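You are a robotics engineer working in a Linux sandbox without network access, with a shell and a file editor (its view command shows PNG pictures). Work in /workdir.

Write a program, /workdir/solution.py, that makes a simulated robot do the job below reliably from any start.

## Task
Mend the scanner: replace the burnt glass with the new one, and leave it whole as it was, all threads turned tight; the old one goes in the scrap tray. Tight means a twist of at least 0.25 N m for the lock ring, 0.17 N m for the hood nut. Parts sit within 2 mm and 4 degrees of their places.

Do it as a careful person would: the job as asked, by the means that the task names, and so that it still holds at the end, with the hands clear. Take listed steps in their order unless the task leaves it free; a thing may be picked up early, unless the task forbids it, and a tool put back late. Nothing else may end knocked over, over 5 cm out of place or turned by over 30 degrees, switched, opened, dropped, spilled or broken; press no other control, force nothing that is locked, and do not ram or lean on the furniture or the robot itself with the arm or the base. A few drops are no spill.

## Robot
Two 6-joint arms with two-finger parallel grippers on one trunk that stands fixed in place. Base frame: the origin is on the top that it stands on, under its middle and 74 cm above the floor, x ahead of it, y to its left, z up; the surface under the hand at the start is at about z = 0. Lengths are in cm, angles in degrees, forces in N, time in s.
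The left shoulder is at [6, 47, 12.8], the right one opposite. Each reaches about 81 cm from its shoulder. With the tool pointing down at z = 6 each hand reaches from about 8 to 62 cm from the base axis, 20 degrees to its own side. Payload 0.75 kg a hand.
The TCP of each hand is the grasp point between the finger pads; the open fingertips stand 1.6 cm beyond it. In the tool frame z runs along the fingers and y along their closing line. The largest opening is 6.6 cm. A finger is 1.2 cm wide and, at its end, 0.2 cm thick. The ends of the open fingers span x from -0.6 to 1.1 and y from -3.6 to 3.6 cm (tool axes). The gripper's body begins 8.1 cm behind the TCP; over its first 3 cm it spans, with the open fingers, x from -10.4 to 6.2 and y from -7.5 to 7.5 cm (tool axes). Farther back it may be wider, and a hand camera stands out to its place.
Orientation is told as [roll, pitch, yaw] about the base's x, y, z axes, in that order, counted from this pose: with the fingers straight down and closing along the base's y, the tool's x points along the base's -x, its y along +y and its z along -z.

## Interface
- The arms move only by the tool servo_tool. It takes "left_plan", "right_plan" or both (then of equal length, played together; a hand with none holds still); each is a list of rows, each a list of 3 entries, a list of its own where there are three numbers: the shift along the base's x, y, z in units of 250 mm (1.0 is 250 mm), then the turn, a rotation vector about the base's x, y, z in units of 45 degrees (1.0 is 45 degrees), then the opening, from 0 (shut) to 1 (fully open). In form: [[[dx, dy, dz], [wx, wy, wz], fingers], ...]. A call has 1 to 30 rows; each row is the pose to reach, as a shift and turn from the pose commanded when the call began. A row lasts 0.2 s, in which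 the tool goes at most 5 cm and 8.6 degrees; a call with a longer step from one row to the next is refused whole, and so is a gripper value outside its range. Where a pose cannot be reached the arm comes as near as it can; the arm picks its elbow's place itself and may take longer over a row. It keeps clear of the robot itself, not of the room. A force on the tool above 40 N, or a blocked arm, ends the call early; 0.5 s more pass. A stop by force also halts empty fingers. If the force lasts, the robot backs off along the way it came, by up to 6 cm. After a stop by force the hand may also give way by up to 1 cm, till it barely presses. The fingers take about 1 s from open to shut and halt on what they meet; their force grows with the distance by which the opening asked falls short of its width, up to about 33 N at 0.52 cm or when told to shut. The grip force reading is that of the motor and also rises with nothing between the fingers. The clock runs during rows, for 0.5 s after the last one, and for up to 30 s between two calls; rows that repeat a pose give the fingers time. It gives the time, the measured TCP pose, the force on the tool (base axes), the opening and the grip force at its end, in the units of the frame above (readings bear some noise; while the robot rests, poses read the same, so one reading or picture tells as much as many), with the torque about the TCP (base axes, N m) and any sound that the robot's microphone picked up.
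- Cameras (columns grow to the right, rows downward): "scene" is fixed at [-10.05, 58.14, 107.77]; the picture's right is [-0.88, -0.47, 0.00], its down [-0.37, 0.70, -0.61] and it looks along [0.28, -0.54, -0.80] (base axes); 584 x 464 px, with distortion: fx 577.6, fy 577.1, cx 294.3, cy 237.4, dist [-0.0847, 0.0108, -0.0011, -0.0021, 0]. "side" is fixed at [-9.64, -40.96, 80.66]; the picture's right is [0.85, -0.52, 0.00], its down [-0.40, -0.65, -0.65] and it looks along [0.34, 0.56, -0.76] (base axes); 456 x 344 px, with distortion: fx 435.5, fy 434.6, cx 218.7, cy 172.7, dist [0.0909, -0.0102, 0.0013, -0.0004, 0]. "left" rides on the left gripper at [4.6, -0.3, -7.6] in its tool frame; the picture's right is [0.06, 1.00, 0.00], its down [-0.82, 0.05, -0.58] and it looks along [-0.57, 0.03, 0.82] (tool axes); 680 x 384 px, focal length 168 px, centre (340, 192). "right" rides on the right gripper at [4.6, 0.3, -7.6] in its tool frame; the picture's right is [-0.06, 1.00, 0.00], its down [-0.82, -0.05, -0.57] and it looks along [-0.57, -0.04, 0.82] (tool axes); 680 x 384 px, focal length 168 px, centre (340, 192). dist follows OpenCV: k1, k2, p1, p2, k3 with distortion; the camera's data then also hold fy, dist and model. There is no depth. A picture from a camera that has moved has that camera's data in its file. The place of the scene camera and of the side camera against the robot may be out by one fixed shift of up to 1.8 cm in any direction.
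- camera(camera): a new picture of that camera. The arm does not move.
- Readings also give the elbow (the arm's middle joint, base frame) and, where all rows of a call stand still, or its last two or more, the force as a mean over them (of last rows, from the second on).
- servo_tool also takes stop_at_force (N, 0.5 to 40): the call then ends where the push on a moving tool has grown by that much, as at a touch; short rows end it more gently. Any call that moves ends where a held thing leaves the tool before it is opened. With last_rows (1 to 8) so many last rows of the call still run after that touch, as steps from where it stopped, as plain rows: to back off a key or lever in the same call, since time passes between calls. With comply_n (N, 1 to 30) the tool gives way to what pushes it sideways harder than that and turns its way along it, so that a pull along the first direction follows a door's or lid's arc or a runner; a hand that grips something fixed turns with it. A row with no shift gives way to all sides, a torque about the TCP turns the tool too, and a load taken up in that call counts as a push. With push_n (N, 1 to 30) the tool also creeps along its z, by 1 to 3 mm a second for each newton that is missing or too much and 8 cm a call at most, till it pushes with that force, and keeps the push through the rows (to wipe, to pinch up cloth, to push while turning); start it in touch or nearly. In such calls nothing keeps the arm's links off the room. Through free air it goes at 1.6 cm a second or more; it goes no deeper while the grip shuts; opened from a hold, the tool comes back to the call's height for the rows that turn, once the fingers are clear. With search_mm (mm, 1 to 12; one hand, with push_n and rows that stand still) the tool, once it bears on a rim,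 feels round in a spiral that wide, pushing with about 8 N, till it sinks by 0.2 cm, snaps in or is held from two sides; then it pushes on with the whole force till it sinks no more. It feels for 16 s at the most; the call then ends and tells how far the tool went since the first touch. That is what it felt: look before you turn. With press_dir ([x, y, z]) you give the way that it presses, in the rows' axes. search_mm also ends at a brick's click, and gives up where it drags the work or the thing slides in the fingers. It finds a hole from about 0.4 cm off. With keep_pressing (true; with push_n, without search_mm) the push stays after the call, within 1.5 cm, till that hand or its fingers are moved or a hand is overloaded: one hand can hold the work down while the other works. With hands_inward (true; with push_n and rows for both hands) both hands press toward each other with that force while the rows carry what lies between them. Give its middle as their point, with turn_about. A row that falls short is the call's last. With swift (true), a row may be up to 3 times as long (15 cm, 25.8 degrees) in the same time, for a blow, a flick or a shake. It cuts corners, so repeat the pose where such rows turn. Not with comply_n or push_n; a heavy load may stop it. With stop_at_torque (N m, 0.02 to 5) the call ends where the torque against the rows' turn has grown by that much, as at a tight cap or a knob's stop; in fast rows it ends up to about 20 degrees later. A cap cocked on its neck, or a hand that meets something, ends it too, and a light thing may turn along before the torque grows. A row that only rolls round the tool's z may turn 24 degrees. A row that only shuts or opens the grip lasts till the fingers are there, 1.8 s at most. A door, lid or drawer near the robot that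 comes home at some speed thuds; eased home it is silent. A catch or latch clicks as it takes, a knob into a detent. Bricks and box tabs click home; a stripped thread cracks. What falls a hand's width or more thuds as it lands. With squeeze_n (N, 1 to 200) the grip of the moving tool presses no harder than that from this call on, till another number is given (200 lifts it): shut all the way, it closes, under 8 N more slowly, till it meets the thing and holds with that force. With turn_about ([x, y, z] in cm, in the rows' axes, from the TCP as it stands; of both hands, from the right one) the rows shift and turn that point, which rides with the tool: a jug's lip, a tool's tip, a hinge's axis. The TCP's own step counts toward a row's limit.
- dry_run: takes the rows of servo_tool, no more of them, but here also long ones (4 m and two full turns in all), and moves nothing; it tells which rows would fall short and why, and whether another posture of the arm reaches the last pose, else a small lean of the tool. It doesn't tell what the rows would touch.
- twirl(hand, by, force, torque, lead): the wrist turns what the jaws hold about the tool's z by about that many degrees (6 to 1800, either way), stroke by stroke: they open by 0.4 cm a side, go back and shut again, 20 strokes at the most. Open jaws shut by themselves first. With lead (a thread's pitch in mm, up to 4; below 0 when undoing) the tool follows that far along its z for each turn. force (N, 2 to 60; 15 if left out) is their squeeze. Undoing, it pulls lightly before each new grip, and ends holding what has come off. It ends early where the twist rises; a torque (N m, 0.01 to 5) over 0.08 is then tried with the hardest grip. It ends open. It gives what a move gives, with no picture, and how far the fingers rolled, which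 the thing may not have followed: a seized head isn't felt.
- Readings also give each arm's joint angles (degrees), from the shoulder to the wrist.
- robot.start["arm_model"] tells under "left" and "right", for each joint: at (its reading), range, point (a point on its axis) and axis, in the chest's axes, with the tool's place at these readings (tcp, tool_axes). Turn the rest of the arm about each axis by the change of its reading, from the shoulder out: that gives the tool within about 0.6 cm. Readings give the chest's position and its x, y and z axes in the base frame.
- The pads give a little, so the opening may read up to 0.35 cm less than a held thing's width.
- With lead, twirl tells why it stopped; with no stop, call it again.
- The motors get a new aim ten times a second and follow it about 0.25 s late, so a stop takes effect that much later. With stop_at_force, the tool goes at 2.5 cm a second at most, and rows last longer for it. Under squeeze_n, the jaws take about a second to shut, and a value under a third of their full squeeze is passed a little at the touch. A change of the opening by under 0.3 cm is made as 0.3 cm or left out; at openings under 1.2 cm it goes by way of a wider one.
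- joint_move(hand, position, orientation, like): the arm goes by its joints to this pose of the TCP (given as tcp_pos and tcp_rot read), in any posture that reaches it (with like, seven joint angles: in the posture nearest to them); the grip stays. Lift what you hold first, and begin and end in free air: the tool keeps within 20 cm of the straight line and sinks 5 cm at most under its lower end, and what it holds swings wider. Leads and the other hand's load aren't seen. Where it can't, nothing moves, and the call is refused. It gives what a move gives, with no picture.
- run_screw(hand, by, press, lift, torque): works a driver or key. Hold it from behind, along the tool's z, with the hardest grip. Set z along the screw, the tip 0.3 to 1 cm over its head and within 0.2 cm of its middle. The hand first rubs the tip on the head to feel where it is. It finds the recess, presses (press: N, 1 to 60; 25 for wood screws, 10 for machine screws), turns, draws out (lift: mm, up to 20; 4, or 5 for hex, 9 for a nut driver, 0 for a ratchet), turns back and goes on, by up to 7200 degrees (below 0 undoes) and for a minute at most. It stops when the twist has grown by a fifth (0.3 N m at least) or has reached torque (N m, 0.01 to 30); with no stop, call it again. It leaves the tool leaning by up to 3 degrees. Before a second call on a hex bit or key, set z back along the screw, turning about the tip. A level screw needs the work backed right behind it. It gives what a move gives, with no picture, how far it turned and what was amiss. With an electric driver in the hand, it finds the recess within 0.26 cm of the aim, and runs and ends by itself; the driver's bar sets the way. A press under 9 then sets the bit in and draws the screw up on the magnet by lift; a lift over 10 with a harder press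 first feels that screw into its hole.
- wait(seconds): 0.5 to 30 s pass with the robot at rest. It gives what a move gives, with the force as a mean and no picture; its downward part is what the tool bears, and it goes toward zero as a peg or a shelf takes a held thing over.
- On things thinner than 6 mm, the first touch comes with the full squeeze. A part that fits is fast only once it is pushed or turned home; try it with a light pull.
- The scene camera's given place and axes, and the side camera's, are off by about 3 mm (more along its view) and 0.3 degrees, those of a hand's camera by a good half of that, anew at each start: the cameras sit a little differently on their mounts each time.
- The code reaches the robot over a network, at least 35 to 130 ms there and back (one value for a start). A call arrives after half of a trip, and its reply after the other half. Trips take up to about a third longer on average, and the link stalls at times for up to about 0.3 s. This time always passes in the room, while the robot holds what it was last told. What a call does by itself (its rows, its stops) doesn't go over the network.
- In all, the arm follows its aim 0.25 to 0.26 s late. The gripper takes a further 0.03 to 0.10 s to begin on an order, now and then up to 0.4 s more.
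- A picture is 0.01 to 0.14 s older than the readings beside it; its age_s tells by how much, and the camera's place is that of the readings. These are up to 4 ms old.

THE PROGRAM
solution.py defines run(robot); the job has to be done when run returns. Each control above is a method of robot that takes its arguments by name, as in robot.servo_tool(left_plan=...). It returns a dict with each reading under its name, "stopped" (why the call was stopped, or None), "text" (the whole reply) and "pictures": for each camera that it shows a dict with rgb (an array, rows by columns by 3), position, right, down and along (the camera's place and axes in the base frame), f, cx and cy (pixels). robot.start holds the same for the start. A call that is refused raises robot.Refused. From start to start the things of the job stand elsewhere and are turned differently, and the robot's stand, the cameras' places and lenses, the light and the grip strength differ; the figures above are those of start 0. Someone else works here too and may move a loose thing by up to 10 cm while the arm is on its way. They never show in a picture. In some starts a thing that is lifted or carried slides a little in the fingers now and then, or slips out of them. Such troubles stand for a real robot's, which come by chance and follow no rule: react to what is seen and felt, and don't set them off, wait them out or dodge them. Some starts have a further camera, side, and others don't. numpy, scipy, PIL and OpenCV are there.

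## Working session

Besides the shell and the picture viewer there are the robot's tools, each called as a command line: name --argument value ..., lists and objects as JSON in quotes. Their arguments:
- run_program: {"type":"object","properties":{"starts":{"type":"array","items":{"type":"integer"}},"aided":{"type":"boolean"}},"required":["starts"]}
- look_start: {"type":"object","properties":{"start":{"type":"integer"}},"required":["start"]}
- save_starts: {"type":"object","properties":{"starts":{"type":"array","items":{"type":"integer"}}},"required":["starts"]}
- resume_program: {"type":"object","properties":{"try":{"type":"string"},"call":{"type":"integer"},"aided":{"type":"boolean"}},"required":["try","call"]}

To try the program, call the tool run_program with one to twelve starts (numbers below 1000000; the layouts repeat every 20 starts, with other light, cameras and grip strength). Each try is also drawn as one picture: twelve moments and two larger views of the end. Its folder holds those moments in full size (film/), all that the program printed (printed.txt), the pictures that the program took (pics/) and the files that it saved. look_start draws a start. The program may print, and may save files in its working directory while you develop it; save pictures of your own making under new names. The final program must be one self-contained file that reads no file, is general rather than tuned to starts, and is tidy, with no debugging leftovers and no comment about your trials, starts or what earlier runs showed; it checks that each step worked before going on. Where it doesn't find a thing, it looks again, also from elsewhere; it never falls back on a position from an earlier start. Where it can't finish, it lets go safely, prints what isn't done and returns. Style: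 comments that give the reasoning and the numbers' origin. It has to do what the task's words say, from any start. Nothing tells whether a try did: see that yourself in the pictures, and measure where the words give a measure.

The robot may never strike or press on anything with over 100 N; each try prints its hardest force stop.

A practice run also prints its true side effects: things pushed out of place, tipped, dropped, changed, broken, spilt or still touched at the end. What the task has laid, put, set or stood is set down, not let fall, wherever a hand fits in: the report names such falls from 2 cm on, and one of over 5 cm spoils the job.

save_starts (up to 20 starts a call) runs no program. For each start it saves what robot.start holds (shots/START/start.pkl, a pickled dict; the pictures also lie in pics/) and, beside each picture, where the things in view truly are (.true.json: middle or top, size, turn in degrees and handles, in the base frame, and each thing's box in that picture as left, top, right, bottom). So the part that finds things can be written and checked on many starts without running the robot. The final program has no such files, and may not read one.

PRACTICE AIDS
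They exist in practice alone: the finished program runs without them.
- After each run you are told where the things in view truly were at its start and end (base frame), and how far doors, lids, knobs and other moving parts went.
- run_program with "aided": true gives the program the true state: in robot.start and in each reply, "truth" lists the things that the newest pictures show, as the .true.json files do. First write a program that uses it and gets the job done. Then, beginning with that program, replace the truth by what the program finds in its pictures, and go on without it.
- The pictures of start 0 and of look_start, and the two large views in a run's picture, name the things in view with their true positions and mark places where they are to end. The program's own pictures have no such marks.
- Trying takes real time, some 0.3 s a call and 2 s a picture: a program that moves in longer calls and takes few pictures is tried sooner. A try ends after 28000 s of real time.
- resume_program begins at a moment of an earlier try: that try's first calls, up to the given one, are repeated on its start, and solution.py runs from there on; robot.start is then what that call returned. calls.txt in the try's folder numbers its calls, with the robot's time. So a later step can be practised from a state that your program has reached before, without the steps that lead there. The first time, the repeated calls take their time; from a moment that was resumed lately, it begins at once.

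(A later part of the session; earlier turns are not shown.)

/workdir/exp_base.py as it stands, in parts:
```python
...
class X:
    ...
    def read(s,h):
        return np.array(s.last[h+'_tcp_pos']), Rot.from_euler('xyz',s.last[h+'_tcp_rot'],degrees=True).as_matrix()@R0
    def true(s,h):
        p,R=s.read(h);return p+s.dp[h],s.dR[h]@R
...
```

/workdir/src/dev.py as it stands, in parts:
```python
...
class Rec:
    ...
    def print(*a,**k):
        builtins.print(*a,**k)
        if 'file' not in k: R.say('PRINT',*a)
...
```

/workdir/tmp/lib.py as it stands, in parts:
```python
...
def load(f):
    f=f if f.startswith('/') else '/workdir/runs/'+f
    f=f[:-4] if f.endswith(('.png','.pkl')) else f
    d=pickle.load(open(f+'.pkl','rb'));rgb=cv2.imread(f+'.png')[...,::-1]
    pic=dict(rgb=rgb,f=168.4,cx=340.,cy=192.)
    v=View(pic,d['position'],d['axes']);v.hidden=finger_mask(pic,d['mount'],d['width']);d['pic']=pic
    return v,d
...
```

```bash
cd /workdir; cat src/dev.py; sed -n 150,290p runs/016_start0/log.txt | cut -c1-200
```

```text
import pickle, time, copy, traceback
np.set_printoptions(suppress=True,linewidth=250,precision=2)
NAMES={'hood':'air hood'}
class Rec:
    """development recorder"""
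    def __init__(s,robot):
        s._r=robot;s.start=robot.start;s.Refused=robot.Refused;s.n=0;s.log=[];s.truth=robot.start.get('truth');s.f=open('log.txt','w');s.t=robot.start.get('t',0);s.t0=time.time();s.depth=0
    def say(s,*a):
        print(s.n,' '*s.depth,*[np.round(x,2) if isinstance(x,(np.ndarray,float)) else x for x in a],file=s.f,flush=True)
    def __getattr__(s,name):
        if name.startswith('__'): raise AttributeError(name)
        def f(**k):
            r=getattr(s._r,name)(**k);s.n+=1
            if name=='camera': s.truth=r.get('truth')
            if 't' in r: s.t=r['t']
            ex=[l for l in r['text'].split('\n') if not l.startswith(('left','right','chest','t:','taken','every row'))]
            if ex or 'short' in r['text']: s.say('!!',name,ex or r['text'])
            s.log.append((name,k,{a:b for a,b in r.items() if a not in('text','pictures','truth')}))
            return r
        return f
    def tr(s,part,near):
        c=[t for t in s.truth or [] if 'centre' in t and t['name']==NAMES.get(part.name,part.name)]
        if not c: return ''
        t=min(c,key=lambda t:length(np.array(t['centre'])-near));return f"TRUE {np.array(t['centre'])} tilt {t['tilt']} yaw {t['yaw']}"
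def keep(R,a,v,tag,**k):
    cv2.imwrite(f'p{R.n:04d}_{tag}.png',v.rgb[...,::-1].astype(np.uint8))
    pickle.dump(dict(hand=a.side,q=a.q,mount=a.mount,width=a.width,state=a.survey.state,cov=a.survey.cov,position=v.position,axes=v.axes,truth=R.truth,chain=a.chain.__dict__,**k),open(f'p{R.n:04d}_{tag}.pkl','wb'))
def hook(cls,name,before=None,after=None):
    f=getattr(cls,name)
    def g(s,*a,**k):
        R=s.robot
        if before: before(R,s,*a,**k)
        R.depth+=1
        try: r=f(s,*a,**k)
        finally: R.depth-=1
        if after: after(R,s,r,*a,**k)
        return r
    setattr(cls,name,g)
def brief(a):
    p,ax=a.pose();return f"{a.side[0]} {p} {Rotation.from_matrix(ax@DOWN).as_euler('xyz',degrees=True).round(1)} F {a.force} T {a.torque[2]} w {a.width}"
def rel(a,p):
    return (p-a.survey.place([0,0,0]))@a.survey.axes
def seen(R,a,r,*_,**k):
    if a.held:
        p,A=a.pose();mid=a.foot()+A@a.hold[:,2]*a.held.shape.height/2
        R.say('see',a.edges,'tip',a.tip,'hold',rotvec(a.hold@spin(-yaw_of(a.hold@DOWN.T@DOWN))@DOWN) if 0 else a.hold[:2,2]*57.3,'mid',mid,'rel',rel(a,mid),R.tr(a.held,mid))
    else: R.say('see',a.edges,brief(a),a.survey.state[:3],a.survey.offsets(a.side))
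    keep(R,a,r,(a.held.name.replace(' ','') if a.held else 'see'),held=a.held and (a.held.name,a.tip,a.hold))
def checkpoint(R,job,k):
    rs=[job,job.room,*job.hands]
    for o in rs: o.robot=None
    class P(pickle.Pickler):
        def persistent_id(s,o): return next((n for n in('NUT','GLASS','SEAL','RING','HOOD') if o is globals()[n]),None)
    def flat(o): return o
    with open(f'ck{R.n+R.base:04d}_{k}.pkl','wb') as f:
        import copyreg
        P(f).dump(dict(survey=job.survey.__dict__,green=job.room.green,things=[{a:b for a,b in t.__dict__.items() if a in('foot','axes','lost','mounted','place','grasp')} for t in (job.room.scanner,job.room.tray,job.room.leaflet,*job.room.parts)],
            hands=[{a:(job.room.parts.index(b) if a=='held' and b else b) for a,b in h.__dict__.items() if a not in('robot','room','survey','chain')} for h in job.hands],chains=[h.chain.__dict__ for h in job.hands],start={a:b for a,b in R.start0.items() if a!='truth'} if k==0 else None))
    for o in rs: o.robot=R
def restore(R,f):
    import glob,os
    d=pickle.load(open(f,'rb'));live=R.start;R.start=R.start0=pickle.load(open(glob.glob(os.path.dirname(f)+'/ck*_0.pkl')[0],'rb'))['start'];job=Job(R);job.survey.__dict__.update(d['survey']);job.room.green=d['green']
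    for t,s in zip((job.room.scanner,job.room.tray,job.room.leaflet,*job.room.parts),d['things']): t.__dict__.update(s)
    for h,s in zip(job.hands,d['hands']):
        h.__dict__.update(s)
        if h.held is not None: h.held=job.room.parts[h.held]
    return job
def hooks():
    tag=lambda n:(lambda R,s,*a,**k:R.say(n,getattr(s,'side','')[:1],*[getattr(x,'name',x) for x in a if not isinstance(x,Hand)],f't={R.t} real={time.time()-R.t0:.0f}'))
    for n in('pick','park','discard','insert','take_bearings','tighten','start_thread','recover','set_down'): hook(Hand,n,tag(n))
    hook(Hand,'see',after=seen)
    hook(Hand,'behold',after=lambda R,a,r,p,*_:R.say('behold',p.foot,round(tilt_of(p.axes),1),round(yaw_of(p.axes),1),'rel',rel(a,p.foot),R.tr(p,p.foot)))
    hook(Hand,'travel',after=lambda R,a,r,*_:R.say('travel',brief(a)))
    hook(Hand,'grip',after=lambda R,a,r,o,**k:R.say('grip',o,brief(a)))
    hook(Hand,'turn',after=lambda R,a,r,p,ang,**k:R.say('turn',round(ang),r,'roll',a.roll,'tw',a.twist(p),brief(a)))
    hook(Hand,'comes_off',after=lambda R,a,r:R.say('pull',r,brief(a)))
    hook(Hand,'lower',after=lambda R,a,r,*_:R.say('lower',r,a.foot(),'rel',rel(a,a.foot()),a.force))
    def sett(R,a,r,p,ax,tip=np.zeros(3),**k):
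        t,A=a.pose();e=t+A@tip-p
        if length(e[:2])>.12 or abs(e[2])>.26: R.say('settle off',e)
    hook(Hand,'settle',after=sett)
    def spot(R,room,r,t,v):
        R.say('spot',t.name,round(r[0],2),r[1],round(yaw_of(r[2])),R.tr(t,r[1]))
    hook(Room,'spot',after=spot)
    fit=Shape.fit
    def fit2(s,*a,**k):
        r=fit(s,*a,**k)
        if r[2]<.6: REC.say('   weak fit',round(r[2],2))
        return r
    Shape.fit=fit2
def play(R,job,first=0,last=99):
    steps=job.steps()[first:last]
    try:
        for k,s in enumerate(steps,first):
            if k==0 or R.log and R.log[-1][0]!='dry_run': checkpoint(R,job,k)
            R.say('=====',k,s[0],f't={R.t} real={time.time()-R.t0:.0f}');job.attempt(*s[1:])
        for h in job.hands: h.rest()
        R.say('DONE',f't={R.t} real={time.time()-R.t0:.0f}')
    except (Trouble,R.Refused) as e: print('STOPPED',e);R.say('STOPPED',e)
def run(robot):
    global REC,print
    R=REC=Rec(robot);R.base=0;R.start0=R.start;hooks();import builtins
    def print(*a,**k):
        builtins.print(*a,**k)
        if 'file' not in k: R.say('PRINT',*a)
    try: exp(R)
    finally: pickle.dump(R.log,open('log.pkl','wb'))
201    behold [36.09 18.49 -0.07] 0.1 -50.3 rel [11.42 13.53 -0.07] TRUE [36.  18.8  1.3] tilt 0 yaw 58.0
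201  ===== 5 take off the seal ring t=343.3 real=297
201  pick l seal ring t=343.3 real=297
203   travel l [24.59  4.81 12.4 ] [  0.    0.  -45.4] F [ 0.5 -0.1 -0.2] T 0.03 w 5.6
204   see 4 l [24.62  4.79 12.39] [  0.1  -0.  -45.5] F [ 0.5 -0.1 -0.2] T 0.03 w 5.6 [24.61  5.01 -0.37] [ 0.82 -0.16  0.44 -0.31 -1.88  1.81]
206   grip 0.0 l [24.61  5.03 10.25] [  0.2   0.1 -45.4] F [ 0.8 -0.3  0.2] T 0.01 w 4.0
208   see 3 tip [-0.02  0.    1.92] hold [0.4  0.22] mid [24.65  5.11  9.93] rel [0.02 0.11 9.93] TRUE [24.6  5.1  9.9] tilt 0 yaw -90.0
208  park l t=356.0 real=306
210   travel l [19.4  24.61  5.16] [   0.7    0.6 -179.5] F [-0.4  0.1  1.7] T 0.08 w 3.98
211   see 0 tip [-0.07  0.01  2.05] hold [2.28 0.22] mid [19.37 24.59  3.6 ] rel [-5.37 19.56  3.6 ] TRUE [19.1 24.6  3.8] tilt 1 yaw 136.0
211   set_down l [19.5 24.5  0. ] [[ 1.   -0.    0.04]
 [ 0.   -1.   -0.  ]
 [ 0.04  0.   -1.  ]] t=365.8 real=318
218    lower True [19.59 24.4  -0.4 ] rel [-5.15 19.37 -0.4 ] [-0.6  1.8 19.9]
219    grip 5.6 l [19.55 24.45  1.66] [  0.6   2.4 180. ] F [ 0.9 -0.9 -1.2] T -0.08 w 5.6
221    see 0 l [19.54 24.47  3.71] [  0.8   2.5 179.8] F [-0.5  0.8 -1.8] T 0.07 w 5.6 [24.63  5.   -0.35] [ 0.81 -0.19  0.46 -0.37 -1.9   1.84]
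221    behold [19.42 24.37 -0.34] 0.0 -135.1 rel [-5.33 19.34 -0.34] TRUE [19.3 24.4  0.5] tilt 0 yaw 136.0
221  ===== 6 put the burnt glass in the tray t=375.6 real=329
223  travel l [30.59 42.67 30.81] [ -0.3   0.5 -10.2] F [-1.2  0.1 -0.3] T 0.0 w 5.6
223  pick r burnt glass t=385.0 real=333
224   travel r [24.23  4.67 11.06] [-0.5  0.9 44.4] F [-2.6 -5.6 -1.3] T 0.02 w 5.25
225   see 4 r [24.25  4.54 11.11] [-0.3  1.  44.5] F [-2.6 -5.6 -1.3] T 0.02 w 5.25 [24.56  4.81 -0.31] [-0.25 -0.32  0.19  0.56  0.35 -0.29]
228   grip 0.0 r [24.53  4.82  9.6 ] [-0.2 -0.1 44.3] F [-1.1 -4.4  0.7] T -0.03 w 3.47
230   see 3 tip [0.01 0.   2.17] hold [ 0.98 -0.19] mid [24.39  4.73  9.17] rel [-0.14 -0.05  9.17] TRUE [24.4  5.   9.1] tilt 1 yaw -90.0
230  discard r t=397.1 real=343
231   travel r [ 22.58 -15.58   9.75] [-0.2  0.8 59.6] F [ 0.5 -0.6  1.7] T 0.06 w 3.47
232   see 0 tip [-0.01  0.02  2.24] hold [ 0.79 -0.3 ] mid [ 22.55 -15.59   8.26] rel [ -1.85 -20.38   8.26] TRUE [ 22.7 -15.3   8.3] tilt 1 yaw -74.0
232   spot scrap tray 0.69 [ 23.5 -16.5   0. ] 48 TRUE [ 23.7 -16.5   1.3] tilt 0 yaw -131.0
233   travel r [ 23.53 -16.4    9.73] [-0.   0.9 60.5] F [ 0.6  1.9 -1.2] T -0.03 w 3.47
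234   see 0 tip [-0.02  0.01  2.3 ] hold [ 0.83 -0.26] mid [ 23.52 -16.41   8.18] rel [ -0.88 -21.19   8.18] TRUE [ 23.7 -16.1   8.2] tilt 1 yaw -74.0
234   spot scrap tray 0.7 [ 23.5 -16.5   0. ] 48 TRUE [ 23.7 -16.5   1.3] tilt 0 yaw -131.0
234   set_down r [ 23.5 -16.5   0.4] [[-0.5  -0.87 -0.  ]
 [-0.87  0.5  -0.01]
 [ 0.01 -0.   -1.  ]] t=402.6 real=351
240    lower True [ 23.57 -16.4    0.36] rel [ -0.83 -21.18   0.36] [-0.3 -2.2 12.8]
241    grip 5.2 r [ 23.48 -16.43   2.68] [-0.1  0.4 59.8] F [ 0.5  1.5 -1. ] T -0.03 w 5.18
243    see 0 r [ 23.5  -16.35   4.84] [-0.2  0.2 59.8] F [ 0.7  0.4 -1.8] T 0.05 w 5.18 [24.53  4.77 -0.35] [-0.26 -0.36  0.26  0.64  0.4  -0.23]
243    behold [ 23.56 -16.39   0.34] 0.0 15.1 rel [ -0.84 -21.17   0.34] TRUE [ 23.7 -16.1   1.2] tilt 0 yaw -74.0
243  ===== 7 put on the new glass t=412.3 real=360
244  travel r [ 30.28 -42.66  31.14] [-0.1 -0.1 10.1] F [-1.6  0.5 -2.4] T -0.04 w 5.18
244  pick l new glass t=417.0 real=363
245   travel l [36.09  2.09  6.92] [  0.2   0.2 -44.7] F [-2.7  4.1  0. ] T 0.05 w 5.3
246   see 0 l [36.09  2.09  6.92] [  0.2   0.2 -44.7] F [-2.7  4.1  0. ] T 0.05 w 5.3 [24.53  4.77 -0.35] [ 1.07  0.05  0.08 -0.43 -1.85  2.1 ]
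246   behold [37.72  0.79 -0.02] 0.1 -0.0 rel [13.21 -3.91 -0.02] TRUE [37.8  1.2  0.8] tilt 0 yaw -105.0
249   see 0 l [37.72  0.72  3.8 ] [  0.5  -0.5 -45.2] F [-4.5  3.7 -0.1] T -0.07 w 5.3 [24.53  4.77 -0.35] [ 1.07  0.05  0.08 -0.43 -1.85  2.1 ]
249   behold [37.66  0.77 -0.  ] 0.2 -0.0 rel [13.16 -3.93 -0.  ] TRUE [37.8  1.2  0.8] tilt 0 yaw -105.0
256   grip 0.0 l [37.53  0.86  2.07] [ -0.3   0.3 -44.9] F [-0.4  0.5 -0.4] T 0.03 w 3.47
258   see 0 tip [-0.06  0.01  2.14] hold [ 1.69 -0.4 ] mid [37.48  0.84  3.22] rel [12.98 -3.85  3.22] TRUE [37.6  1.3  3.3] tilt 0 yaw -105.0
258  insert l t=435.4 real=378
259   travel l [24.48  4.64 11.74] [ -0.9   0.9 -45.3] F [ 0.7 -0.1  2.1] T 0.0 w 3.47
260   see 3 tip [0.   0.   2.03] hold [ 1.17 -0.35] mid [24.46  4.62 10.44] rel [-0.09 -0.14 10.44] TRUE [24.5  4.9 10.3] tilt 1 yaw -106.0
261   lower False [24.59  4.75  8.15] rel [ 0.04 -0.01  8.15] [ 0.2 -0.9  1. ]
262   see 3 tip [0.02 0.   2.  ] hold [ 0.71 -0.3 ] mid [24.59  4.74  8.93] rel [ 0.01 -0.01  8.93] TRUE [24.6  5.   8.8] tilt 1 yaw -106.0
265   lower True [24.65  4.8   7.82] rel [0.07 0.05 7.82] [-0.1  0.6 10.6]
266   see 3 tip [ 0.02 -0.    1.94] hold [ 2.01 -0.36] mid [24.68  4.82  8.62] rel [0.1  0.08 8.62] TRUE [24.7  5.1  8.5] tilt 2 yaw -105.0
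269   lower True [24.48  4.8   7.55] rel [-0.11  0.06  7.55] [-4.8  4.7 12.1]
272   lower True [24.53  4.73  7.57] rel [-0.05 -0.01  7.57] [-1.2 -0.6 11.9]
275   lower True [24.56  4.73  7.58] rel [-0.03 -0.02  7.58] [-1.7  3.4  9.6]
275  PRINT the new glass does not go onto its seat; trying again
275  recover l t=461.6 real=410
277   see 3 tip [0.02 0.   1.92] hold [ 2.66 -0.41] mid [24.5   4.82  9.32] rel [-0.09  0.08  9.32] TRUE [24.5  5.   9.2] tilt 1 yaw -106.0
277   park l t=463.0 real=412
279    travel l [28.51 27.82  5.36] [-0.6  2.4 44.9] F [ 0.  -0.2  0.5] T 0.01 w 3.49
280    see 0 tip [-0.05  0.01  2.06] hold [ 4.13 -0.55] mid [28.47 27.76  4.05] rel [ 3.72 23.05  4.05] TRUE [28.2 28.1  4.2] tilt 1 yaw -15.0
280    set_down l [28.5 27.5  0. ] [[-0.71 -0.71 -0.04]
 [-0.71  0.71 -0.06]
 [ 0.07 -0.01 -1.  ]] t=470.6 real=421
288     lower True [28.56 27.4  -0.43] rel [ 3.8  22.69 -0.43] [-4.8  3.9 28.3]
289     grip 5.2 l [28.74 27.4   1.66] [-1.4  4.4 44.9] F [ 1.2 -0.5 -0.2] T 0.04 w 5.18
291     see 0 l [28.73 27.41  3.61] [-1.7  4.3 45.2] F [-0.5  0.4 -1. ] T -0.03 w 5.18 [24.6   4.74 -0.4 ] [ 1.    0.13  0.02 -0.47 -1.95  1.97]
291     behold [28.56 27.45 -0.18] 0.1 89.9 rel [ 3.8  22.73 -0.18] TRUE [28.2 27.8  0.8] tilt 0 yaw -15.0
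291  recover r t=481.3 real=433
291  pick l new glass t=481.3 real=433
293   travel l [28.56 27.43  6.72] [ -0.3   0.  -75.7] F [0.7 0.1 1. ] T 0.04 w 5.18
294   see 0 l [28.56 27.43  6.72] [ -0.3   0.  -75.7] F [0.7 0.1 1. ] T 0.04 w 5.18 [24.6   4.74 -0.4 ] [ 1.    0.13  0.02 -0.47 -1.95  1.97]
294   behold [28.64 27.52 -0.12] 0.1 89.9 rel [ 3.88 22.81 -0.12] TRUE [28.2 27.8  0.8] tilt 0 yaw -15.0
296   see 0 l [28.57 27.47  3.9 ] [  0.1  -0.1 -75. ] F [ 1.2 -0.6  0.8] T -0.05 w 5.18 [24.6   4.74 -0.4 ] [ 1.    0.13  0.02 -0.47 -1.95  1.97]
296   behold [28.61 27.5  -0.12] 0.1 89.9 rel [ 3.86 22.79 -0.12] TRUE [28.2 27.8  0.8] tilt 0 yaw -15.0
298   grip 0.0 l [28.56 27.57  2.08] [ -0.1   0.5 -75.1] F [-0.6  1.8  0.6] T -0.01 w 3.49
300   see 0 tip [-0.09  0.03  2.27] hold [ 2.62 -0.33] mid [28.71 27.53  3.22] rel [ 3.96 22.82  3.22] TRUE [28.3 27.8  3.4] tilt 0 yaw -16.0
300  insert l t=496.2 real=445
301   travel l [24.67  4.6  10.73] [ -0.5   2.8 -45.3] F [ 1.3 -1.   0.6] T 0.06 w 3.49
302   see 3 tip [ 0.   -0.    2.09] hold [ 1.07 -0.21] mid [24.57  4.63  9.39] rel [-0.01 -0.11  9.39] TRUE [24.6  4.9  9.3] tilt 3 yaw 14.0
303   lower False [24.64  4.76  8.12] rel [0.05 0.01 8.12] [ 1.9 -4.3 -0.3]
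304   see 3 tip [ 0.01 -0.01  2.08] hold [ 1.01 -0.03] mid [24.63  4.76  8.89] rel [0.05 0.01 8.89] TRUE [24.7  5.   8.8] tilt 1 yaw 14.0
308   lower True [24.52  4.74  7.39] rel [-0.06 -0.    7.39] [-1.7  3.   9.1]
309   see 3 tip [0.01 0.02 2.07] hold [ 1.42 -0.19] mid [24.53  4.77  8.16] rel [-0.05  0.02  8.16] TRUE [24.6  5.   8. ] tilt 0 yaw 14.0
310  grip 5.2 l [24.57  4.74  9.48] [ -0.    0.7 -45.6] F [ 0.8 -0.6  0.1] T 0.0 w 5.18
312  see 4 l [24.61  4.67 11.22] [  0.2   0.9 -45.6] F [ 0.3  0.2 -2.6] T -0.06 w 5.18 [24.57  4.75 -0.38] [ 1.05  0.09  0.08 -0.46 -1.98  2.02]
312  behold [24.52  4.78  7.48] 0.5 119.4 rel [-0.05  0.03  7.48] TRUE [24.6  5.   8.1] tilt 0 yaw 14.0
312  ===== 8 put on the seal ring t=509.0 real=458
312  pick l seal ring t=509.0 real=458
313   travel l [19.2  24.42  6.9 ] [ -0.1  -0.8 -45.4] F [-0.3 -0.3  1.3] T -0.01 w 5.58
314   see 0 l [19.2  24.42  6.9 ] [ -0.1  -0.8 -45.4] F [-0.3 -0.3  1.3] T -0.01 w 5.58 [24.57  4.75 -0.38] [ 1.05  0.09  0.08 -0.46 -1.98  2.02]
314   behold [19.71 24.14 -0.21] 0.1 -135.1 rel [-4.99 19.35 -0.21] TRUE [19.3 24.4  0.5] tilt 0 yaw 136.0
315   settle off [0.07 0.11 0.11]
316   see 0 l [19.77 24.25  3.3 ] [ -0.1   0.2 -44.6] F [ 0.1 -0.9  1.1] T -0.01 w 5.58 [24.57  4.75 -0.38] [ 1.05  0.09  0.08 -0.46 -1.98  2.02]
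316   behold [19.66 24.15 -0.15] 0.1 -135.1 rel [-5.04 19.37 -0.15] TRUE [19.3 24.4  0.5] tilt 0 yaw 136.0
323   grip 0.0 l [19.54 24.04  1.63] [ -0.7   0.4 -44.8] F [ 2.1 -1.   2.4] T -0.02 w 4.13
325   see 0 tip [0.02 0.01 1.82] hold [ 1.42 -0.8 ] mid [19.13 24.04  2.8 ] rel [-5.57 19.26  2.8 ] TRUE [18.8 24.2  3. ] tilt 1 yaw 136.0
325  insert l t=525.9 real=471
326   travel l [24.15  4.29 10.59] [ -1.2   2.3 -45.5] F [-0.3 -1.   1.7] T 0.06 w 4.13
327   see 4 tip [0.07 0.   1.69] hold [ 1.2  -0.72] mid [24.05  4.36  9.4 ] rel [-0.53 -0.39  9.4 ] TRUE [24.   4.6  9.4] tilt 2 yaw 135.0
328   lower False [24.53  4.7   9.19] rel [-0.06 -0.05  9.19] [ 1.5 -3.1 -0.7]
329   see 4 tip [0.06 0.01 1.7 ] hold [ 1.62 -0.67] mid [24.52  4.69  9.69] rel [-0.06 -0.06  9.69] TRUE [24.5  4.9  9.7] tilt 1 yaw 135.0
339   lower True [24.61  4.65  7.83] rel [ 0.03 -0.1   7.83] [-0.7 -1.  12.7]
340   see 3 tip [0.12 0.   1.26] hold [ 1.93 -0.67] mid [24.61  4.71  8.78] rel [ 0.02 -0.03  8.78] TRUE [24.6  5.   8.8] tilt 0 yaw 135.0
341  grip 5.6 l [24.71  4.67  9.51] [ -1.    0.7 -45.2] F [ 1.3 -3.4  0.5] T -0.01 w 5.62
343  see 4 l [24.67  4.8  11.45] [ -0.9   0.9 -45. ] F [ 0.   0.3 -1.4] T 0.0 w 5.62 [24.6   4.74 -0.42] [ 1.02  0.13  0.01 -0.41 -1.92  1.96]
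343  behold [24.63  4.71  8.32] 0.6 -135.4 rel [ 0.03 -0.03  8.32] TRUE [24.6  5.   8.8] tilt 0 yaw 135.0
343  ===== 9 put on the lock ring t=544.4 real=494
343  pick l lock ring t=544.4 real=494
344   travel l [36.05 18.39  8.19] [ -0.1  -0.2 -30.3] F [ 0.  -0.9  1.1] T 0.03 w 6.59
345   see 0 l [36.05 18.39  8.19] [ -0.1  -0.2 -30.3] F [ 0.  -0.9  1.1] T 0.03 w 6.59 [24.6   4.74 -0.42] [ 1.02  0.13  0.01 -0.41 -1.92  1.96]
345   behold [36.23 18.31 -0.11] 0.1 -50.3 rel [11.53 13.65 -0.11] TRUE [36.  18.8  1.3] tilt 0 yaw 58.0
347   settle off [-0.11  0.08  0.11]
348   see 0 l [36.12 18.4   4.9 ] [ -0.3  -0.7 -29.4] F [ 0.8 -0.6  0.7] T -0.01 w 6.59 [24.6   4.74 -0.42] [ 1.02  0.13  0.01 -0.41 -1.92  1.96]
348   behold [36.21 18.3  -0.1 ] 0.2 -50.3 rel [11.51 13.65 -0.1 ] TRUE [36.  18.8  1.3] tilt 0 yaw 58.0
355   grip 0.0 l [36.17 18.33  2.6 ] [  0.2  -0.4 -29.8] F [ 1.1 -0.4  0. ] T 0.0 w 5.31
357   see 0 tip [-0.03  0.01  2.72] hold [0.12 0.07] mid [36.27 18.25  3.49] rel [11.57 13.6   3.49] TRUE [36.1 18.7  3.6] tilt 0 yaw 58.0
357  insert l t=561.1 real=506
358   travel l [24.56  4.62 12.91] [ -0.1   0.2 -45.3] F [ 1.  -0.3  0.8] T -0.05 w 5.31
359   see 4 tip [ 0.01 -0.02  2.68] hold [-0.52  0.38] mid [24.55  4.6  11.48] rel [-0.03 -0.14 11.48] TRUE [24.6  4.8 11.5] tilt 1 yaw 43.0
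360   lower False [24.56  4.66  9.8 ] rel [-0.02 -0.09  9.8 ] [ 1.5 -4.3 -0.3]
361   see 4 tip [ 0.02 -0.03  2.67] hold [-0.6   0.54] mid [24.56  4.67 11.07] rel [-0.03 -0.08 11.07] TRUE [24.6  4.9 11. ] tilt 1 yaw 42.0
370   lower False [24.6   4.69  8.24] rel [ 0.01 -0.06  8.24] [ 0.5 -0.1  0.7]
371   see 4 tip [ 0.04 -0.03  2.64] hold [-0.67  0.61] mid [24.65  4.71  9.49] rel [ 0.05 -0.03  9.49] TRUE [24.7  5.   9.4] tilt 0 yaw 42.0
376   lower True [24.55  4.65  7.38] rel [-0.06 -0.09  7.38] [-0.9 -2.  11. ]
377   see 4 tip [ 0.12 -0.03  2.6 ] hold [-0.44  0.49] mid [24.49  4.74  8.67] rel [-0.1  -0.    8.67] TRUE [24.5  5.   8.6] tilt 0 yaw 41.0
377  start_thread l t=579.9 real=528
378   turn -179 False roll -159.63 tw 0.07 l [24.54  4.75  9.91] [  0.5   0.5 136.3] F [-1.   1.   8.3] T 0.07 w 5.31
379   pull False l [24.55  4.76  9.91] [  0.5   0.4 136.1] F [  0.8  -3.1 -14.6] T -0.02 w 5.31
379  tighten l lock ring t=583.9 real=531
380   grip 6.6 l [24.57  4.8   9.92] [  0.4   0.4 136.1] F [-0.6  0.4 -0.1] T -0.01 w 6.59
382   grip 0.0 l [24.56  4.81  9.99] [-0.   0.5 95.5] F [-0.2  0.6 -0.3] T 0.11 w 5.25
383   turn -290 False roll -130.2 tw 0.12 l [24.5   4.77  9.95] [  0.6  -0.  165.8] F [-1.5  2.1 -0.2] T 0.12 w 5.25
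384   grip 6.6 l [24.47  4.86  9.97] [  0.3  -0.2 165.6] F [-0.8  2.8 -1.2] T 0.01 w 6.59
387   grip 0.0 l [24.58  4.71 10.02] [-0.1  0.7 95.6] F [ 0.8 -0.1 -0.6] T 0.03 w 5.26
388   turn -290 False roll -129.8 tw 0.07 l [24.6   4.75  9.96] [  0.6   0.2 166.2] F [0.4 0.5 1.2] T 0.07 w 5.26
389   grip 6.6 l [24.64  4.7   9.95] [  0.8   0.3 166. ] F [ 0.9 -1.4  0.3] T -0.03 w 6.56
391   grip 0.0 l [24.59  4.59 10.01] [-0.2  1.  95.4] F [0.  0.4 0.7] T 0.07 w 5.3
```

```bash
cd /workdir; sed -n 290,420p runs/016_start0/log.txt | cut -c1-170
```

```text
391   grip 0.0 l [24.59  4.59 10.01] [-0.2  1.  95.4] F [0.  0.4 0.7] T 0.07 w 5.3
392   turn -290 False roll -130.21 tw 0.12 l [24.72  4.73  9.93] [  0.8   0.4 165.9] F [-1.1  2.2 -0.5] T 0.12 w 5.28
393   grip 6.6 l [24.76  4.68  9.93] [  0.9   0.5 165.6] F [ 1.   0.1 -0.2] T 0.01 w 6.58
396   grip 0.0 l [24.58  4.7   9.96] [ 0.2  0.8 95.8] F [-0.1  0.1  0.3] T -0.03 w 5.31
397    !! servo_tool ['stopped in row 3 (left hand): the torque grew by the amount asked; the commanded pose is now the measured one']
397   turn -290 True roll 134.26 tw -0.21 l [24.57  4.7   9.96] [-0.1  0.9 70.4] F [-0.5 -0.2  0.8] T -0.21 w 5.31
398   turn -12 False roll 123.88 tw 0.38 l [24.56  4.71  9.96] [-0.2  0.9 60.1] F [ 0.9 -1.3 -0.5] T 0.38 w 5.31
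399   turn -4 False roll 120.01 tw 0.44 l [24.56  4.71  9.96] [-0.2  1.  56.3] F [ 0.4 -2.   0. ] T 0.44 w 5.31
400   turn -4 False roll 116.2 tw 0.51 l [24.56  4.71  9.96] [-0.2  1.  52.5] F [ 0.1 -1.7  2.4] T 0.51 w 5.31
401   grip 6.6 l [24.58  4.66  9.95] [-0.3  1.1 52.6] F [ 0.5 -2.  -0.1] T -0.01 w 6.59
402  ===== 10 put on the hood t=636.9 real=585
403  pick l hood t=636.9 real=585
405   travel l [11.79 10.88 12.38] [ -0.6  -1.  -45.2] F [-0.1  0.8  1.5] T 0.03 w 6.0
406   see 0 l [11.79 10.88 12.38] [ -0.6  -1.  -45.2] F [-0.1  0.8  1.5] T 0.03 w 6.0 [24.59  4.75 -0.41] [ 1.    0.13  0.04 -0.48 -1.92  2.  ]
406   behold [12.14 10.63  0.08] 0.3 0.3 rel [-12.49   5.79   0.08] TRUE [11.9 10.7  3.2] tilt 0 yaw -89.0
408   settle off [ 0.09  0.11 -0.14]
409   see 0 l [12.23 10.73  8.74] [ -0.4   0.1 -45.2] F [-0.9  2.5 -0.2] T -0.01 w 6.0 [24.59  4.75 -0.41] [ 1.    0.13  0.04 -0.48 -1.92  2.  ]
409   behold [12.09 10.6   0.05] 0.3 0.4 rel [-12.54   5.76   0.05] TRUE [11.9 10.7  3.2] tilt 0 yaw -89.0
414   grip 0.0 l [12.06 10.57  6.88] [ -0.7   0.2 -44.9] F [-0.1  0.1  0.7] T 0.01 w 4.0
416   see 0 tip [0.02 0.06 6.79] hold [ 0.48 -0.57] mid [12.08 10.68  5.76] rel [-12.55   5.85   5.76] TRUE [11.9 10.8  5.7] tilt 0 yaw -89.0
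416  insert l t=653.9 real=598
417   travel l [24.53  4.54 17.27] [ -0.7   0.5 -46.4] F [-1.2 -0.2 -0.7] T 0.0 w 4.0
418   see 2 tip [0.04 0.05 6.77] hold [ 0.41 -0.55] mid [24.37  4.59 13.7 ] rel [-0.17 -0.19 13.7 ] TRUE [24.4  4.8 13.7] tilt 0 yaw -91.0
419   lower False [24.57  4.75  9.94] rel [ 0.03 -0.02  9.94] [ 2.5 -4.1 -0.3]
420   see 3 tip [0.04 0.05 6.75] hold [ 0.48 -0.49] mid [24.54  4.73 13.18] rel [-0.   -0.04 13.18] TRUE [24.5  5.  13.1] tilt 0 yaw -90.0
427   lower False [24.53  4.77  8.02] rel [-0.01  0.    8.02] [ 0.5 -0.1  0.2]
428   see 4 tip [0.04 0.05 6.72] hold [ 0.55 -0.5 ] mid [24.54  4.79 11.25] rel [ 0.01  0.01 11.25] TRUE [24.6  5.  11.2] tilt 0 yaw -90.0
436   lower True [24.53  4.76  6.31] rel [-0.   -0.01  6.31] [-1.1  1.7 11.2]
437   see 3 tip [0.   0.05 6.74] hold [ 0.86 -0.49] mid [24.55  4.74  9.51] rel [ 0.02 -0.04  9.51] TRUE [24.6  5.   9.4] tilt 0 yaw -90.0
438  grip 6.0 l [24.55  4.81 13.06] [ -0.5   0.9 -45.6] F [-0.1  0.4 -1. ] T 0.03 w 6.0
440  see 4 l [24.53  4.95 15.32] [ -0.4   1.  -45.6] F [-0.2  0.  -0.9] T 0.03 w 6.0 [24.51  4.79 -0.35] [ 1.08  0.04  0.11 -0.34 -1.9   2.2 ]
440  behold [24.53  4.77  6.32] 0.3 -0.2 rel [ 0.02 -0.02  6.32] TRUE [24.6  5.   9.4] tilt 0 yaw -90.0
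440  ===== 11 put on the hood nut t=676.3 real=621
441  travel l [29.93 42.85 31.63] [ -0.1  -0.6 -10.2] F [-2.3  0.3 -1.2] T 0.05 w 6.0
441  pick r hood nut t=681.7 real=624
442   travel r [ 37.03 -11.99   8.25] [ 0.1  0.2 59.8] F [-2.1 -2.4 -0.4] T -0.06 w 3.71
443   see 0 r [ 37.03 -11.99   8.25] [ 0.1  0.2 59.8] F [-2.1 -2.4 -0.4] T -0.06 w 3.71 [24.51  4.79 -0.35] [-0.24 -0.35  0.25  0.64  0.4  -0.21]
443   behold [ 37.31 -11.62   0.  ] 0.0 -63.1 rel [ 12.9  -16.32   0.  ] TRUE [ 37.4 -11.4   1.4] tilt 0 yaw -77.0
445   see 0 r [ 37.37 -11.52   5.2 ] [-0.1 -0.  60.2] F [ 0.5 -1.   0.8] T -0.05 w 3.71 [24.51  4.79 -0.35] [-0.24 -0.35  0.25  0.64  0.4  -0.21]
445   behold [ 37.33 -11.65   0.05] 0.0 -63.1 rel [ 12.92 -16.36   0.05] TRUE [ 37.4 -11.4   1.4] tilt 0 yaw -77.0
447   grip 0.0 r [ 37.34 -11.58   3.26] [-0.1 -0.  59.9] F [1.3 1.1 0.9] T 0.01 w 2.26
449   see 0 tip [ 0.1  -0.01  3.21] hold [ 0.04 -0.1 ] mid [ 37.25 -11.77   3.59] rel [ 12.84 -16.48   3.59] TRUE [ 37.4 -11.6   3.5] tilt 0 yaw -77.0
449  insert r t=692.6 real=633
450   travel r [24.55 -1.95 11.79] [-0.1 -0.2 44.8] F [0.6 0.8 0.4] T -0.01 w 2.26
451   see 3 tip [ 0.14 -0.02  3.1 ] hold [-0.28 -0.16] mid [24.51 -2.   10.11] rel [ 0.01 -6.82 10.11] TRUE [24.6 -1.8 10. ] tilt 0 yaw -92.0
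452   lower False [24.6  -2.27  8.03] rel [ 0.1  -7.09  8.03] [-0.1  0.7  0.9]
453   see 3 tip [ 0.15 -0.02  3.09] hold [-0.3  -0.13] mid [24.61 -2.25  9.43] rel [ 0.11 -7.08  9.43] TRUE [24.7 -2.1  9.3] tilt 0 yaw -92.0
458   lower True [24.41 -2.23  7.32] rel [-0.09 -7.05  7.32] [-2.5 -2.9 10.3]
459   see 3 tip [ 0.12 -0.01  3.12] hold [-0.12 -0.07] mid [24.44 -2.19  8.69] rel [-0.06 -7.01  8.69] TRUE [24.5 -2.   8.6] tilt 0 yaw -92.0
459  start_thread r t=703.0 real=645
460   turn -137 False roll -159.05 tw 0.08 r [24.49 -2.19 10.36] [  0.   -0.3 -91.2] F [-2.6 -4.8  6.6] T 0.08 w 2.26
461   pull False r [24.49 -2.18 10.36] [ -0.1  -0.5 -91.2] F [  0.4   0.3 -14.4] T -0.03 w 2.26
461  tighten r hood nut t=706.6 real=649
462   grip 3.8 r [24.48 -2.21 10.37] [ -0.1  -0.8 -91.2] F [ 0.1 -1.8 -0.6] T 0.04 w 3.74
466   grip 0.0 r [24.44 -2.15 10.63] [   0.4   -0.8 -133. ] F [-0.7 -1.4  0.8] T 0.04 w 2.22
467   turn -290 False roll -130.77 tw 0.08 r [24.51 -2.18 10.53] [ -0.4  -0.6 -62.9] F [-0.6 -1.5 -0.4] T 0.08 w 2.26
468   grip 3.8 r [24.49 -2.21 10.53] [ -0.4  -0.7 -63. ] F [0.  0.8 0.1] T 0.0 w 3.86
470   grip 0.0 r [24.42 -2.18 10.39] [   0.4   -0.7 -132.5] F [-1.2 -2.1 -0.3] T -0.02 w 2.26
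471   turn -290 False roll -129.71 tw 0.09 r [24.55 -2.19 10.34] [ -0.2  -0.4 -61.9] F [-0.5 -1.4  0. ] T 0.09 w 2.22
472   grip 3.8 r [24.57 -2.17 10.19] [ -0.   -0.4 -62.1] F [1.2 2.5 0.3] T 0.0 w 3.82
475   grip 0.0 r [24.42 -2.16 10.24] [   0.2   -0.4 -132.4] F [-1.6 -1.7  0.1] T -0.01 w 2.26
476   turn -290 False roll -129.85 tw 0.06 r [24.51 -2.19 10.19] [ -0.1  -0.5 -61.9] F [-0.8 -2.4 -0.2] T 0.06 w 2.26
477   grip 3.8 r [24.58 -2.1  10.17] [  0.1  -0.4 -61.9] F [ 0.2 -1.6  1. ] T 0.02 w 3.76
480   grip 0.0 r [24.56 -2.06 10.08] [   0.1    0.3 -132.1] F [ 0.9  1.8 -0.4] T -0.02 w 2.26
481   turn -290 False roll -129.89 tw 0.06 r [24.45 -2.05 10.02] [  0.5  -0.2 -61.7] F [ 0.1 -1.5  0.3] T 0.06 w 2.26
482   grip 3.8 r [24.47 -2.06 10.07] [  0.6  -0.3 -61.8] F [ 0.2 -2.6 -1.1] T 0.05 w 3.74
487   grip 0.0 r [24.37 -2.23 10.  ] [  -0.3   -0.3 -132.2] F [-1.  -1.4  1.4] T -0.06 w 2.26
488   turn -290 False roll -129.6 tw 0.06 r [24.57 -2.25  9.95] [  0.3  -0.  -61.8] F [ 0.5 -0.3 -0.9] T 0.06 w 2.26
489   grip 3.8 r [24.6  -2.26  9.95] [  0.3  -0.1 -62. ] F [ 0.4  1.2 -0.4] T -0.04 w 3.86
492   grip 0.0 r [24.4  -2.18 10.23] [   0.3   -0.2 -132.3] F [0.9 0.  0.8] T 0.05 w 2.24
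493   turn -290 False roll -129.84 tw 0.06 r [24.53 -2.21 10.15] [  0.4  -0.3 -61.8] F [-1.  -0.3 -0.5] T 0.06 w 2.24
494   grip 3.8 r [24.56 -2.14 10.15] [  0.6  -0.2 -61.9] F [0.2 2.8 0.7] T -0.03 w 3.84
497   grip 0.0 r [24.49 -2.1   9.93] [   0.3    0.6 -132.2] F [-0.3 -2.7  0. ] T 0.01 w 2.24
498   turn -290 False roll -129.57 tw 0.11 r [24.47 -2.1   9.86] [  0.9  -0.3 -61.2] F [ 0.3 -1.3  0.7] T 0.11 w 2.24
499   grip 3.8 r [24.51 -2.09  9.87] [  1.1  -0.3 -61.2] F [1.  2.  1.3] T -0.04 w 3.84
502   grip 0.0 r [24.53 -2.05 10.1 ] [   0.1    0.6 -132. ] F [1.  3.4 1.1] T -0.01 w 2.26
503    !! servo_tool ['stopped in row 3 (right hand): the torque grew by the amount asked; the commanded pose is now the measured one']
503   turn -290 True roll 139.04 tw -0.26 r [24.55 -2.08 10.09] [  -0.2    0.6 -153. ] F [0.3 0.4 0.2] T -0.26 w 2.26
504   turn -12 False roll 129.32 tw 0.47 r [24.57 -2.08 10.09] [  -0.3    0.7 -162.7] F [1.7 0.8 3.9] T 0.47 w 2.26
505   grip 3.8 r [24.57 -2.09 10.08] [  -0.3    0.7 -162.2] F [0.6 1.3 0.6] T -0.04 w 3.86
506  ===== 12 put on the hood nut t=818.5 real=743
508  travel r [ 29.89 -42.81  31.52] [ 0.3 -1.1 10.8] F [-2.4 -0.9 -2.1] T 0.04 w 3.86
508  pick l hood nut t=829.4 real=748
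509   travel l [25.25 21.64  8.29] [ -0.2  -0.4 -59.3] F [-1.   0.8 -0.2] T 0.06 w 3.81
510   see 0 l [25.25 21.64  8.29] [ -0.2  -0.4 -59.3] F [-1.   0.8 -0.2] T 0.06 w 3.81 [24.54  4.82 -0.36] [ 1.02  0.01  0.15 -0.33 -1.91  2.15]
510   behold [25.34 21.28 -0.13] 0.0 -10.0 rel [ 0.7  16.46 -0.13] TRUE [25.1 21.6  1.4] tilt 0 yaw -23.0
514   see 0 l [25.31 21.28  5.13] [  0.   -0.4 -60. ] F [ 0.8 -0.1  1.7] T -0.04 w 3.81 [24.54  4.82 -0.36] [ 1.02  0.01  0.15 -0.33 -1.91  2.15]
514   behold [25.31 21.32 -0.08] 0.0 -10.0 rel [ 0.67 16.51 -0.08] TRUE [25.1 21.6  1.4] tilt 0 yaw -23.0
516   grip 0.0 l [25.27 21.25  3.19] [ -0.1  -0.4 -59.9] F [-0.1  0.3 -1.1] T 0.01 w 2.24
518   see 0 tip [0.06 0.01 3.29] hold [-0.4  -0.06] mid [25.16 21.32  3.67] rel [ 0.52 16.51  3.67] TRUE [25.  21.6  3.8] tilt 0 yaw -23.0
518  insert l t=841.8 real=757
519   travel l [24.58 11.6  11.55] [  0.4   0.4 -45.6] F [ 0.4 -0.2  0.8] T -0.01 w 2.24
520   see 2 tip [0.09 0.03 3.21] hold [-0.57 -0.15] mid [24.49 11.75  9.72] rel [-0.04  6.9   9.72] TRUE [24.5 11.9  9.7] tilt 1 yaw -9.0
521   lower False [24.57 11.87  7.96] rel [0.04 7.03 7.96] [ 0.9 -3.9  0.5]
522   see 2 tip [0.07 0.03 3.22] hold [-0.44 -0.11] mid [24.62 11.84  9.37] rel [0.06 7.   9.37] TRUE [24.6 12.   9.3] tilt 0 yaw -9.0
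526   lower True [24.53 11.85  7.23] rel [-0.03  7.01  7.23] [-0.6  3.3 12.3]
527   see 3 tip [0.08 0.01 3.2 ] hold [-0.39 -0.05] mid [24.52 11.84  8.66] rel [-0.06  7.01  8.66] TRUE [24.5 12.   8.6] tilt 0 yaw -9.0
527  start_thread l t=850.5 real=767
528   turn -175 False roll -159.73 tw 0.06 l [24.57 11.8  10.4 ] [  0.4  -0.9 140.9] F [-3.4  4.   7.8] T 0.06 w 2.24
529   pull False l [24.59 11.79 10.41] [  0.5  -2.3 140.8] F [ -0.7  -2.5 -16.3] T 0.04 w 2.24
529  tighten l hood nut t=854.6 real=771
530   grip 3.8 l [24.46 11.79 10.54] [  0.6  -3.4 140.9] F [-1.5  1.7 -0.9] T 0.07 w 3.84
534   grip 0.0 l [24.56 11.88 10.57] [  0.2  -0.5 100.6] F [ 0.7 -1.1 -0.3] T -0.02 w 2.24
535   turn -290 False roll -129.61 tw 0.02 l [24.49 11.85 10.47] [  0.8  -0.3 170.9] F [ 0.9 -1.1 -0.2] T 0.02 w 2.24
536   grip 3.8 l [24.39 11.67 10.35] [  1.5  -0.4 170.9] F [ 1.4 -2.7  0.4] T 0.04 w 3.84
540   grip 0.0 l [24.59 11.77 10.31] [-0.1 -0.  99.7] F [ 1.  -1.1 -0.5] T -0.02 w 2.24
541   turn -290 False roll -130.0 tw 0.05 l [24.58 11.81 10.23] [  0.9   0.1 170.4] F [ 0.2 -0.9 -0.5] T 0.05 w 2.24
542   grip 3.8 l [24.51 11.66 10.23] [  1.5  -0.2 170.3] F [-0.2 -1.  -0.8] T 0.0 w 3.84
547   grip 0.0 l [24.56 11.91 10.43] [  0.1  -0.1 100.5] F [-0.9  0.4  0. ] T 0.02 w 2.26
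548   turn -290 False roll -129.76 tw 0.06 l [24.44 11.86 10.38] [  1.4  -0.1 171. ] F [ 0.1 -1.   0.6] T 0.06 w 2.26
549   grip 3.8 l [24.43 11.68 10.35] [  2.   -0.3 170.8] F [ 1.3 -2.6 -0.2] T 0.04 w 3.86
553   grip 0.0 l [24.58 11.86 10.2 ] [  0.7   0.2 100.3] F [-0.6  0.3 -0.3] T 0.08 w 2.22
554   turn -290 False roll -130.41 tw 0.04 l [24.49 11.84 10.16] [  1.4  -0.4 170.6] F [ 0.1 -1.  -1.2] T 0.04 w 2.26
555   grip 3.8 l [24.47 11.66 10.14] [  2.1  -0.6 170.6] F [ 0.8 -1.3 -0.3] T 0.04 w 3.86
560   grip 0.0 l [24.61 11.84 10.09] [  0.7   0.1 100.2] F [ 0.3 -0.2  0.2] T -0.01 w 2.22
561   turn -290 False roll -130.4 tw 0.07 l [24.52 11.84  9.99] [  1.3  -0.4 170.6] F [ 1.3  0.  -1.4] T 0.07 w 2.24
562   grip 3.8 l [24.48 11.64 10.  ] [  1.9  -0.5 170.6] F [ 0.7 -2.4  0.3] T 0.01 w 3.84
566   grip 0.0 l [24.58 11.75 10.12] [  0.2   0.4 100.2] F [0.4 0.8 0.4] T -0.02 w 2.26
567   turn -290 False roll -129.9 tw 0.06 l [24.62 11.82 10.04] [  1.4  -0.  171. ] F [ 0.   0.4 -0.3] T 0.06 w 2.26
568   grip 3.8 l [24.58 11.59 10.04] [  2.1  -0.  170.6] F [ 1.7 -2.  -0.6] T -0.03 w 3.74
572   grip 0.0 l [24.58 11.77  9.95] [  0.7   0.5 100.3] F [ 0.3  0.  -0.2] T 0.01 w 2.26
573    !! servo_tool ['stopped in row 23 (left hand): the torque grew by the amount asked; the commanded pose is now the measured one']
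573   turn -290 True roll -97.7 tw -0.16 l [24.6  11.84  9.87] [   1.1   -1.1 -156.6] F [-0.5  0.8  0.2] T -0.16 w 2.26
574   turn -12 False roll -107.84 tw 0.33 l [24.61 11.83  9.87] [   1.3   -0.9 -166.7] F [ 0.4 -1.1  0.8] T 0.33 w 2.26
575   turn -4 False roll -111.26 tw 0.36 l [24.62 11.83  9.86] [   1.3   -0.8 -170.2] F [0.  0.1 2.6] T 0.36 w 2.26
576   grip 3.8 l [24.6  11.86  9.87] [   1.2   -0.8 -169.8] F [-0.9  2.  -1.1] T -0.04 w 3.76
579  travel l [29.94 42.72 30.89] [-0.9 -1.4 -9.8] F [-1.1  1.1 -1.7] T -0.06 w 3.76
579  DONE t=977.7 real=861
```

```bash
cd /workdir; ls runs/016_start0 | head -30; ls runs/016_start0/film; python3 - <<'E'
import json
d=json.load(open('shots/0/pics/'+sorted(__import__('os').listdir('shots/0/pics'))[2])) if 0 else None
import glob
f=sorted(glob.glob('shots/0/**/*.true.json',recursive=True));print(f)
print(open(f[2]).read()[:3000])
E
```

```text
calls.txt
ck0000_0.pkl
ck0009_1.pkl
ck0073_2.pkl
ck0139_3.pkl
ck0158_4.pkl
ck0201_5.pkl
ck0221_6.pkl
ck0243_7.pkl
ck0312_8.pkl
ck0343_9.pkl
ck0402_10.pkl
ck0440_11.pkl
ck0506_12.pkl
film
film.png
log.pkl
log.txt
p0013_see.pkl
p0013_see.png
p0015_see.pkl
p0015_see.png
p0062_hoodnut.pkl
p0062_hoodnut.png
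p0064_hoodnut.pkl
p0064_hoodnut.png
p0073_see.pkl
p0073_see.png
p0078_see.pkl
p0078_see.png
00_0s.png
01_29s.png
02_62s.png
03_111s.png
04_165s.png
05_233s.png
06_326s.png
07_460s.png
08_600s.png
09_738s.png
10_870s.png
11_978s.png
['shots/0/pics/000_left.true.json', 'shots/0/pics/000_right.true.json', 'shots/0/pics/000_scene.true.json', 'shots/0/pics/000_side.true.json']
{"time_s": 0.0, "things": [{"name": "new glass", "centre": [37.8, 1.2, 0.8], "size": [3.6, 3.6, 1.5], "yaw": -105.0, "tilt": 0, "foot_top_z": [0.0, 1.5], "box": [219, 264, 236, 280]}, {"name": "seal ring", "centre": [24.5, 5.0, 8.8], "size": [4.2, 4.2, 1.0], "yaw": -90.0, "tilt": 0, "foot_top_z": [8.3, 9.3], "box": [264, 281, 275, 286]}, {"name": "air hood", "centre": [24.5, 5.0, 9.4], "size": [16.4, 6.5, 6.4], "yaw": -90.0, "tilt": 0, "foot_top_z": [6.2, 12.6], "box": [247, 267, 292, 327]}, {"name": "lock ring", "centre": [24.5, 5.0, 8.3], "size": [5.4, 5.4, 2.5], "yaw": -90.0, "tilt": 0, "foot_top_z": [7.1, 9.6], "box": [261, 276, 278, 285]}, {"name": "hood nut", "centre": [24.5, 12.0, 8.0], "size": [2.4, 2.4, 2.8], "yaw": -90.0, "tilt": 0, "foot_top_z": [6.6, 9.4], "box": [246, 309, 259, 323]}, {"name": "hood nut", "centre": [24.5, -2.0, 8.0], "size": [2.4, 2.4, 2.8], "yaw": -90.0, "tilt": 0, "foot_top_z": [6.6, 9.4], "box": [281, 258, 292, 273]}, {"name": "burnt glass", "centre": [24.5, 5.0, 8.0], "size": [3.6, 3.6, 1.5], "yaw": -90.0, "tilt": 0, "foot_top_z": [7.3, 8.8]}, {"name": "scrap tray", "top": [23.7, -16.5, 0.4], "size": [12.4, 9.4], "yaw": -131.0}, {"name": "scrap tray", "centre": [23.7, -16.5, 1.3], "size": [13.0, 10.0, 2.6], "yaw": -131.0, "tilt": 0, "foot_top_z": [0.0, 2.6], "box": [287, 213, 352, 264]}, {"name": "leaflet", "centre": [54.2, -3.1, 13.3], "size": [42.0, 19.3, 26.5], "yaw":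 -93.0, "tilt": 0, "foot_top_z": [0.0, 26.5], "box": [66, 88, 261, 318]}]}
```

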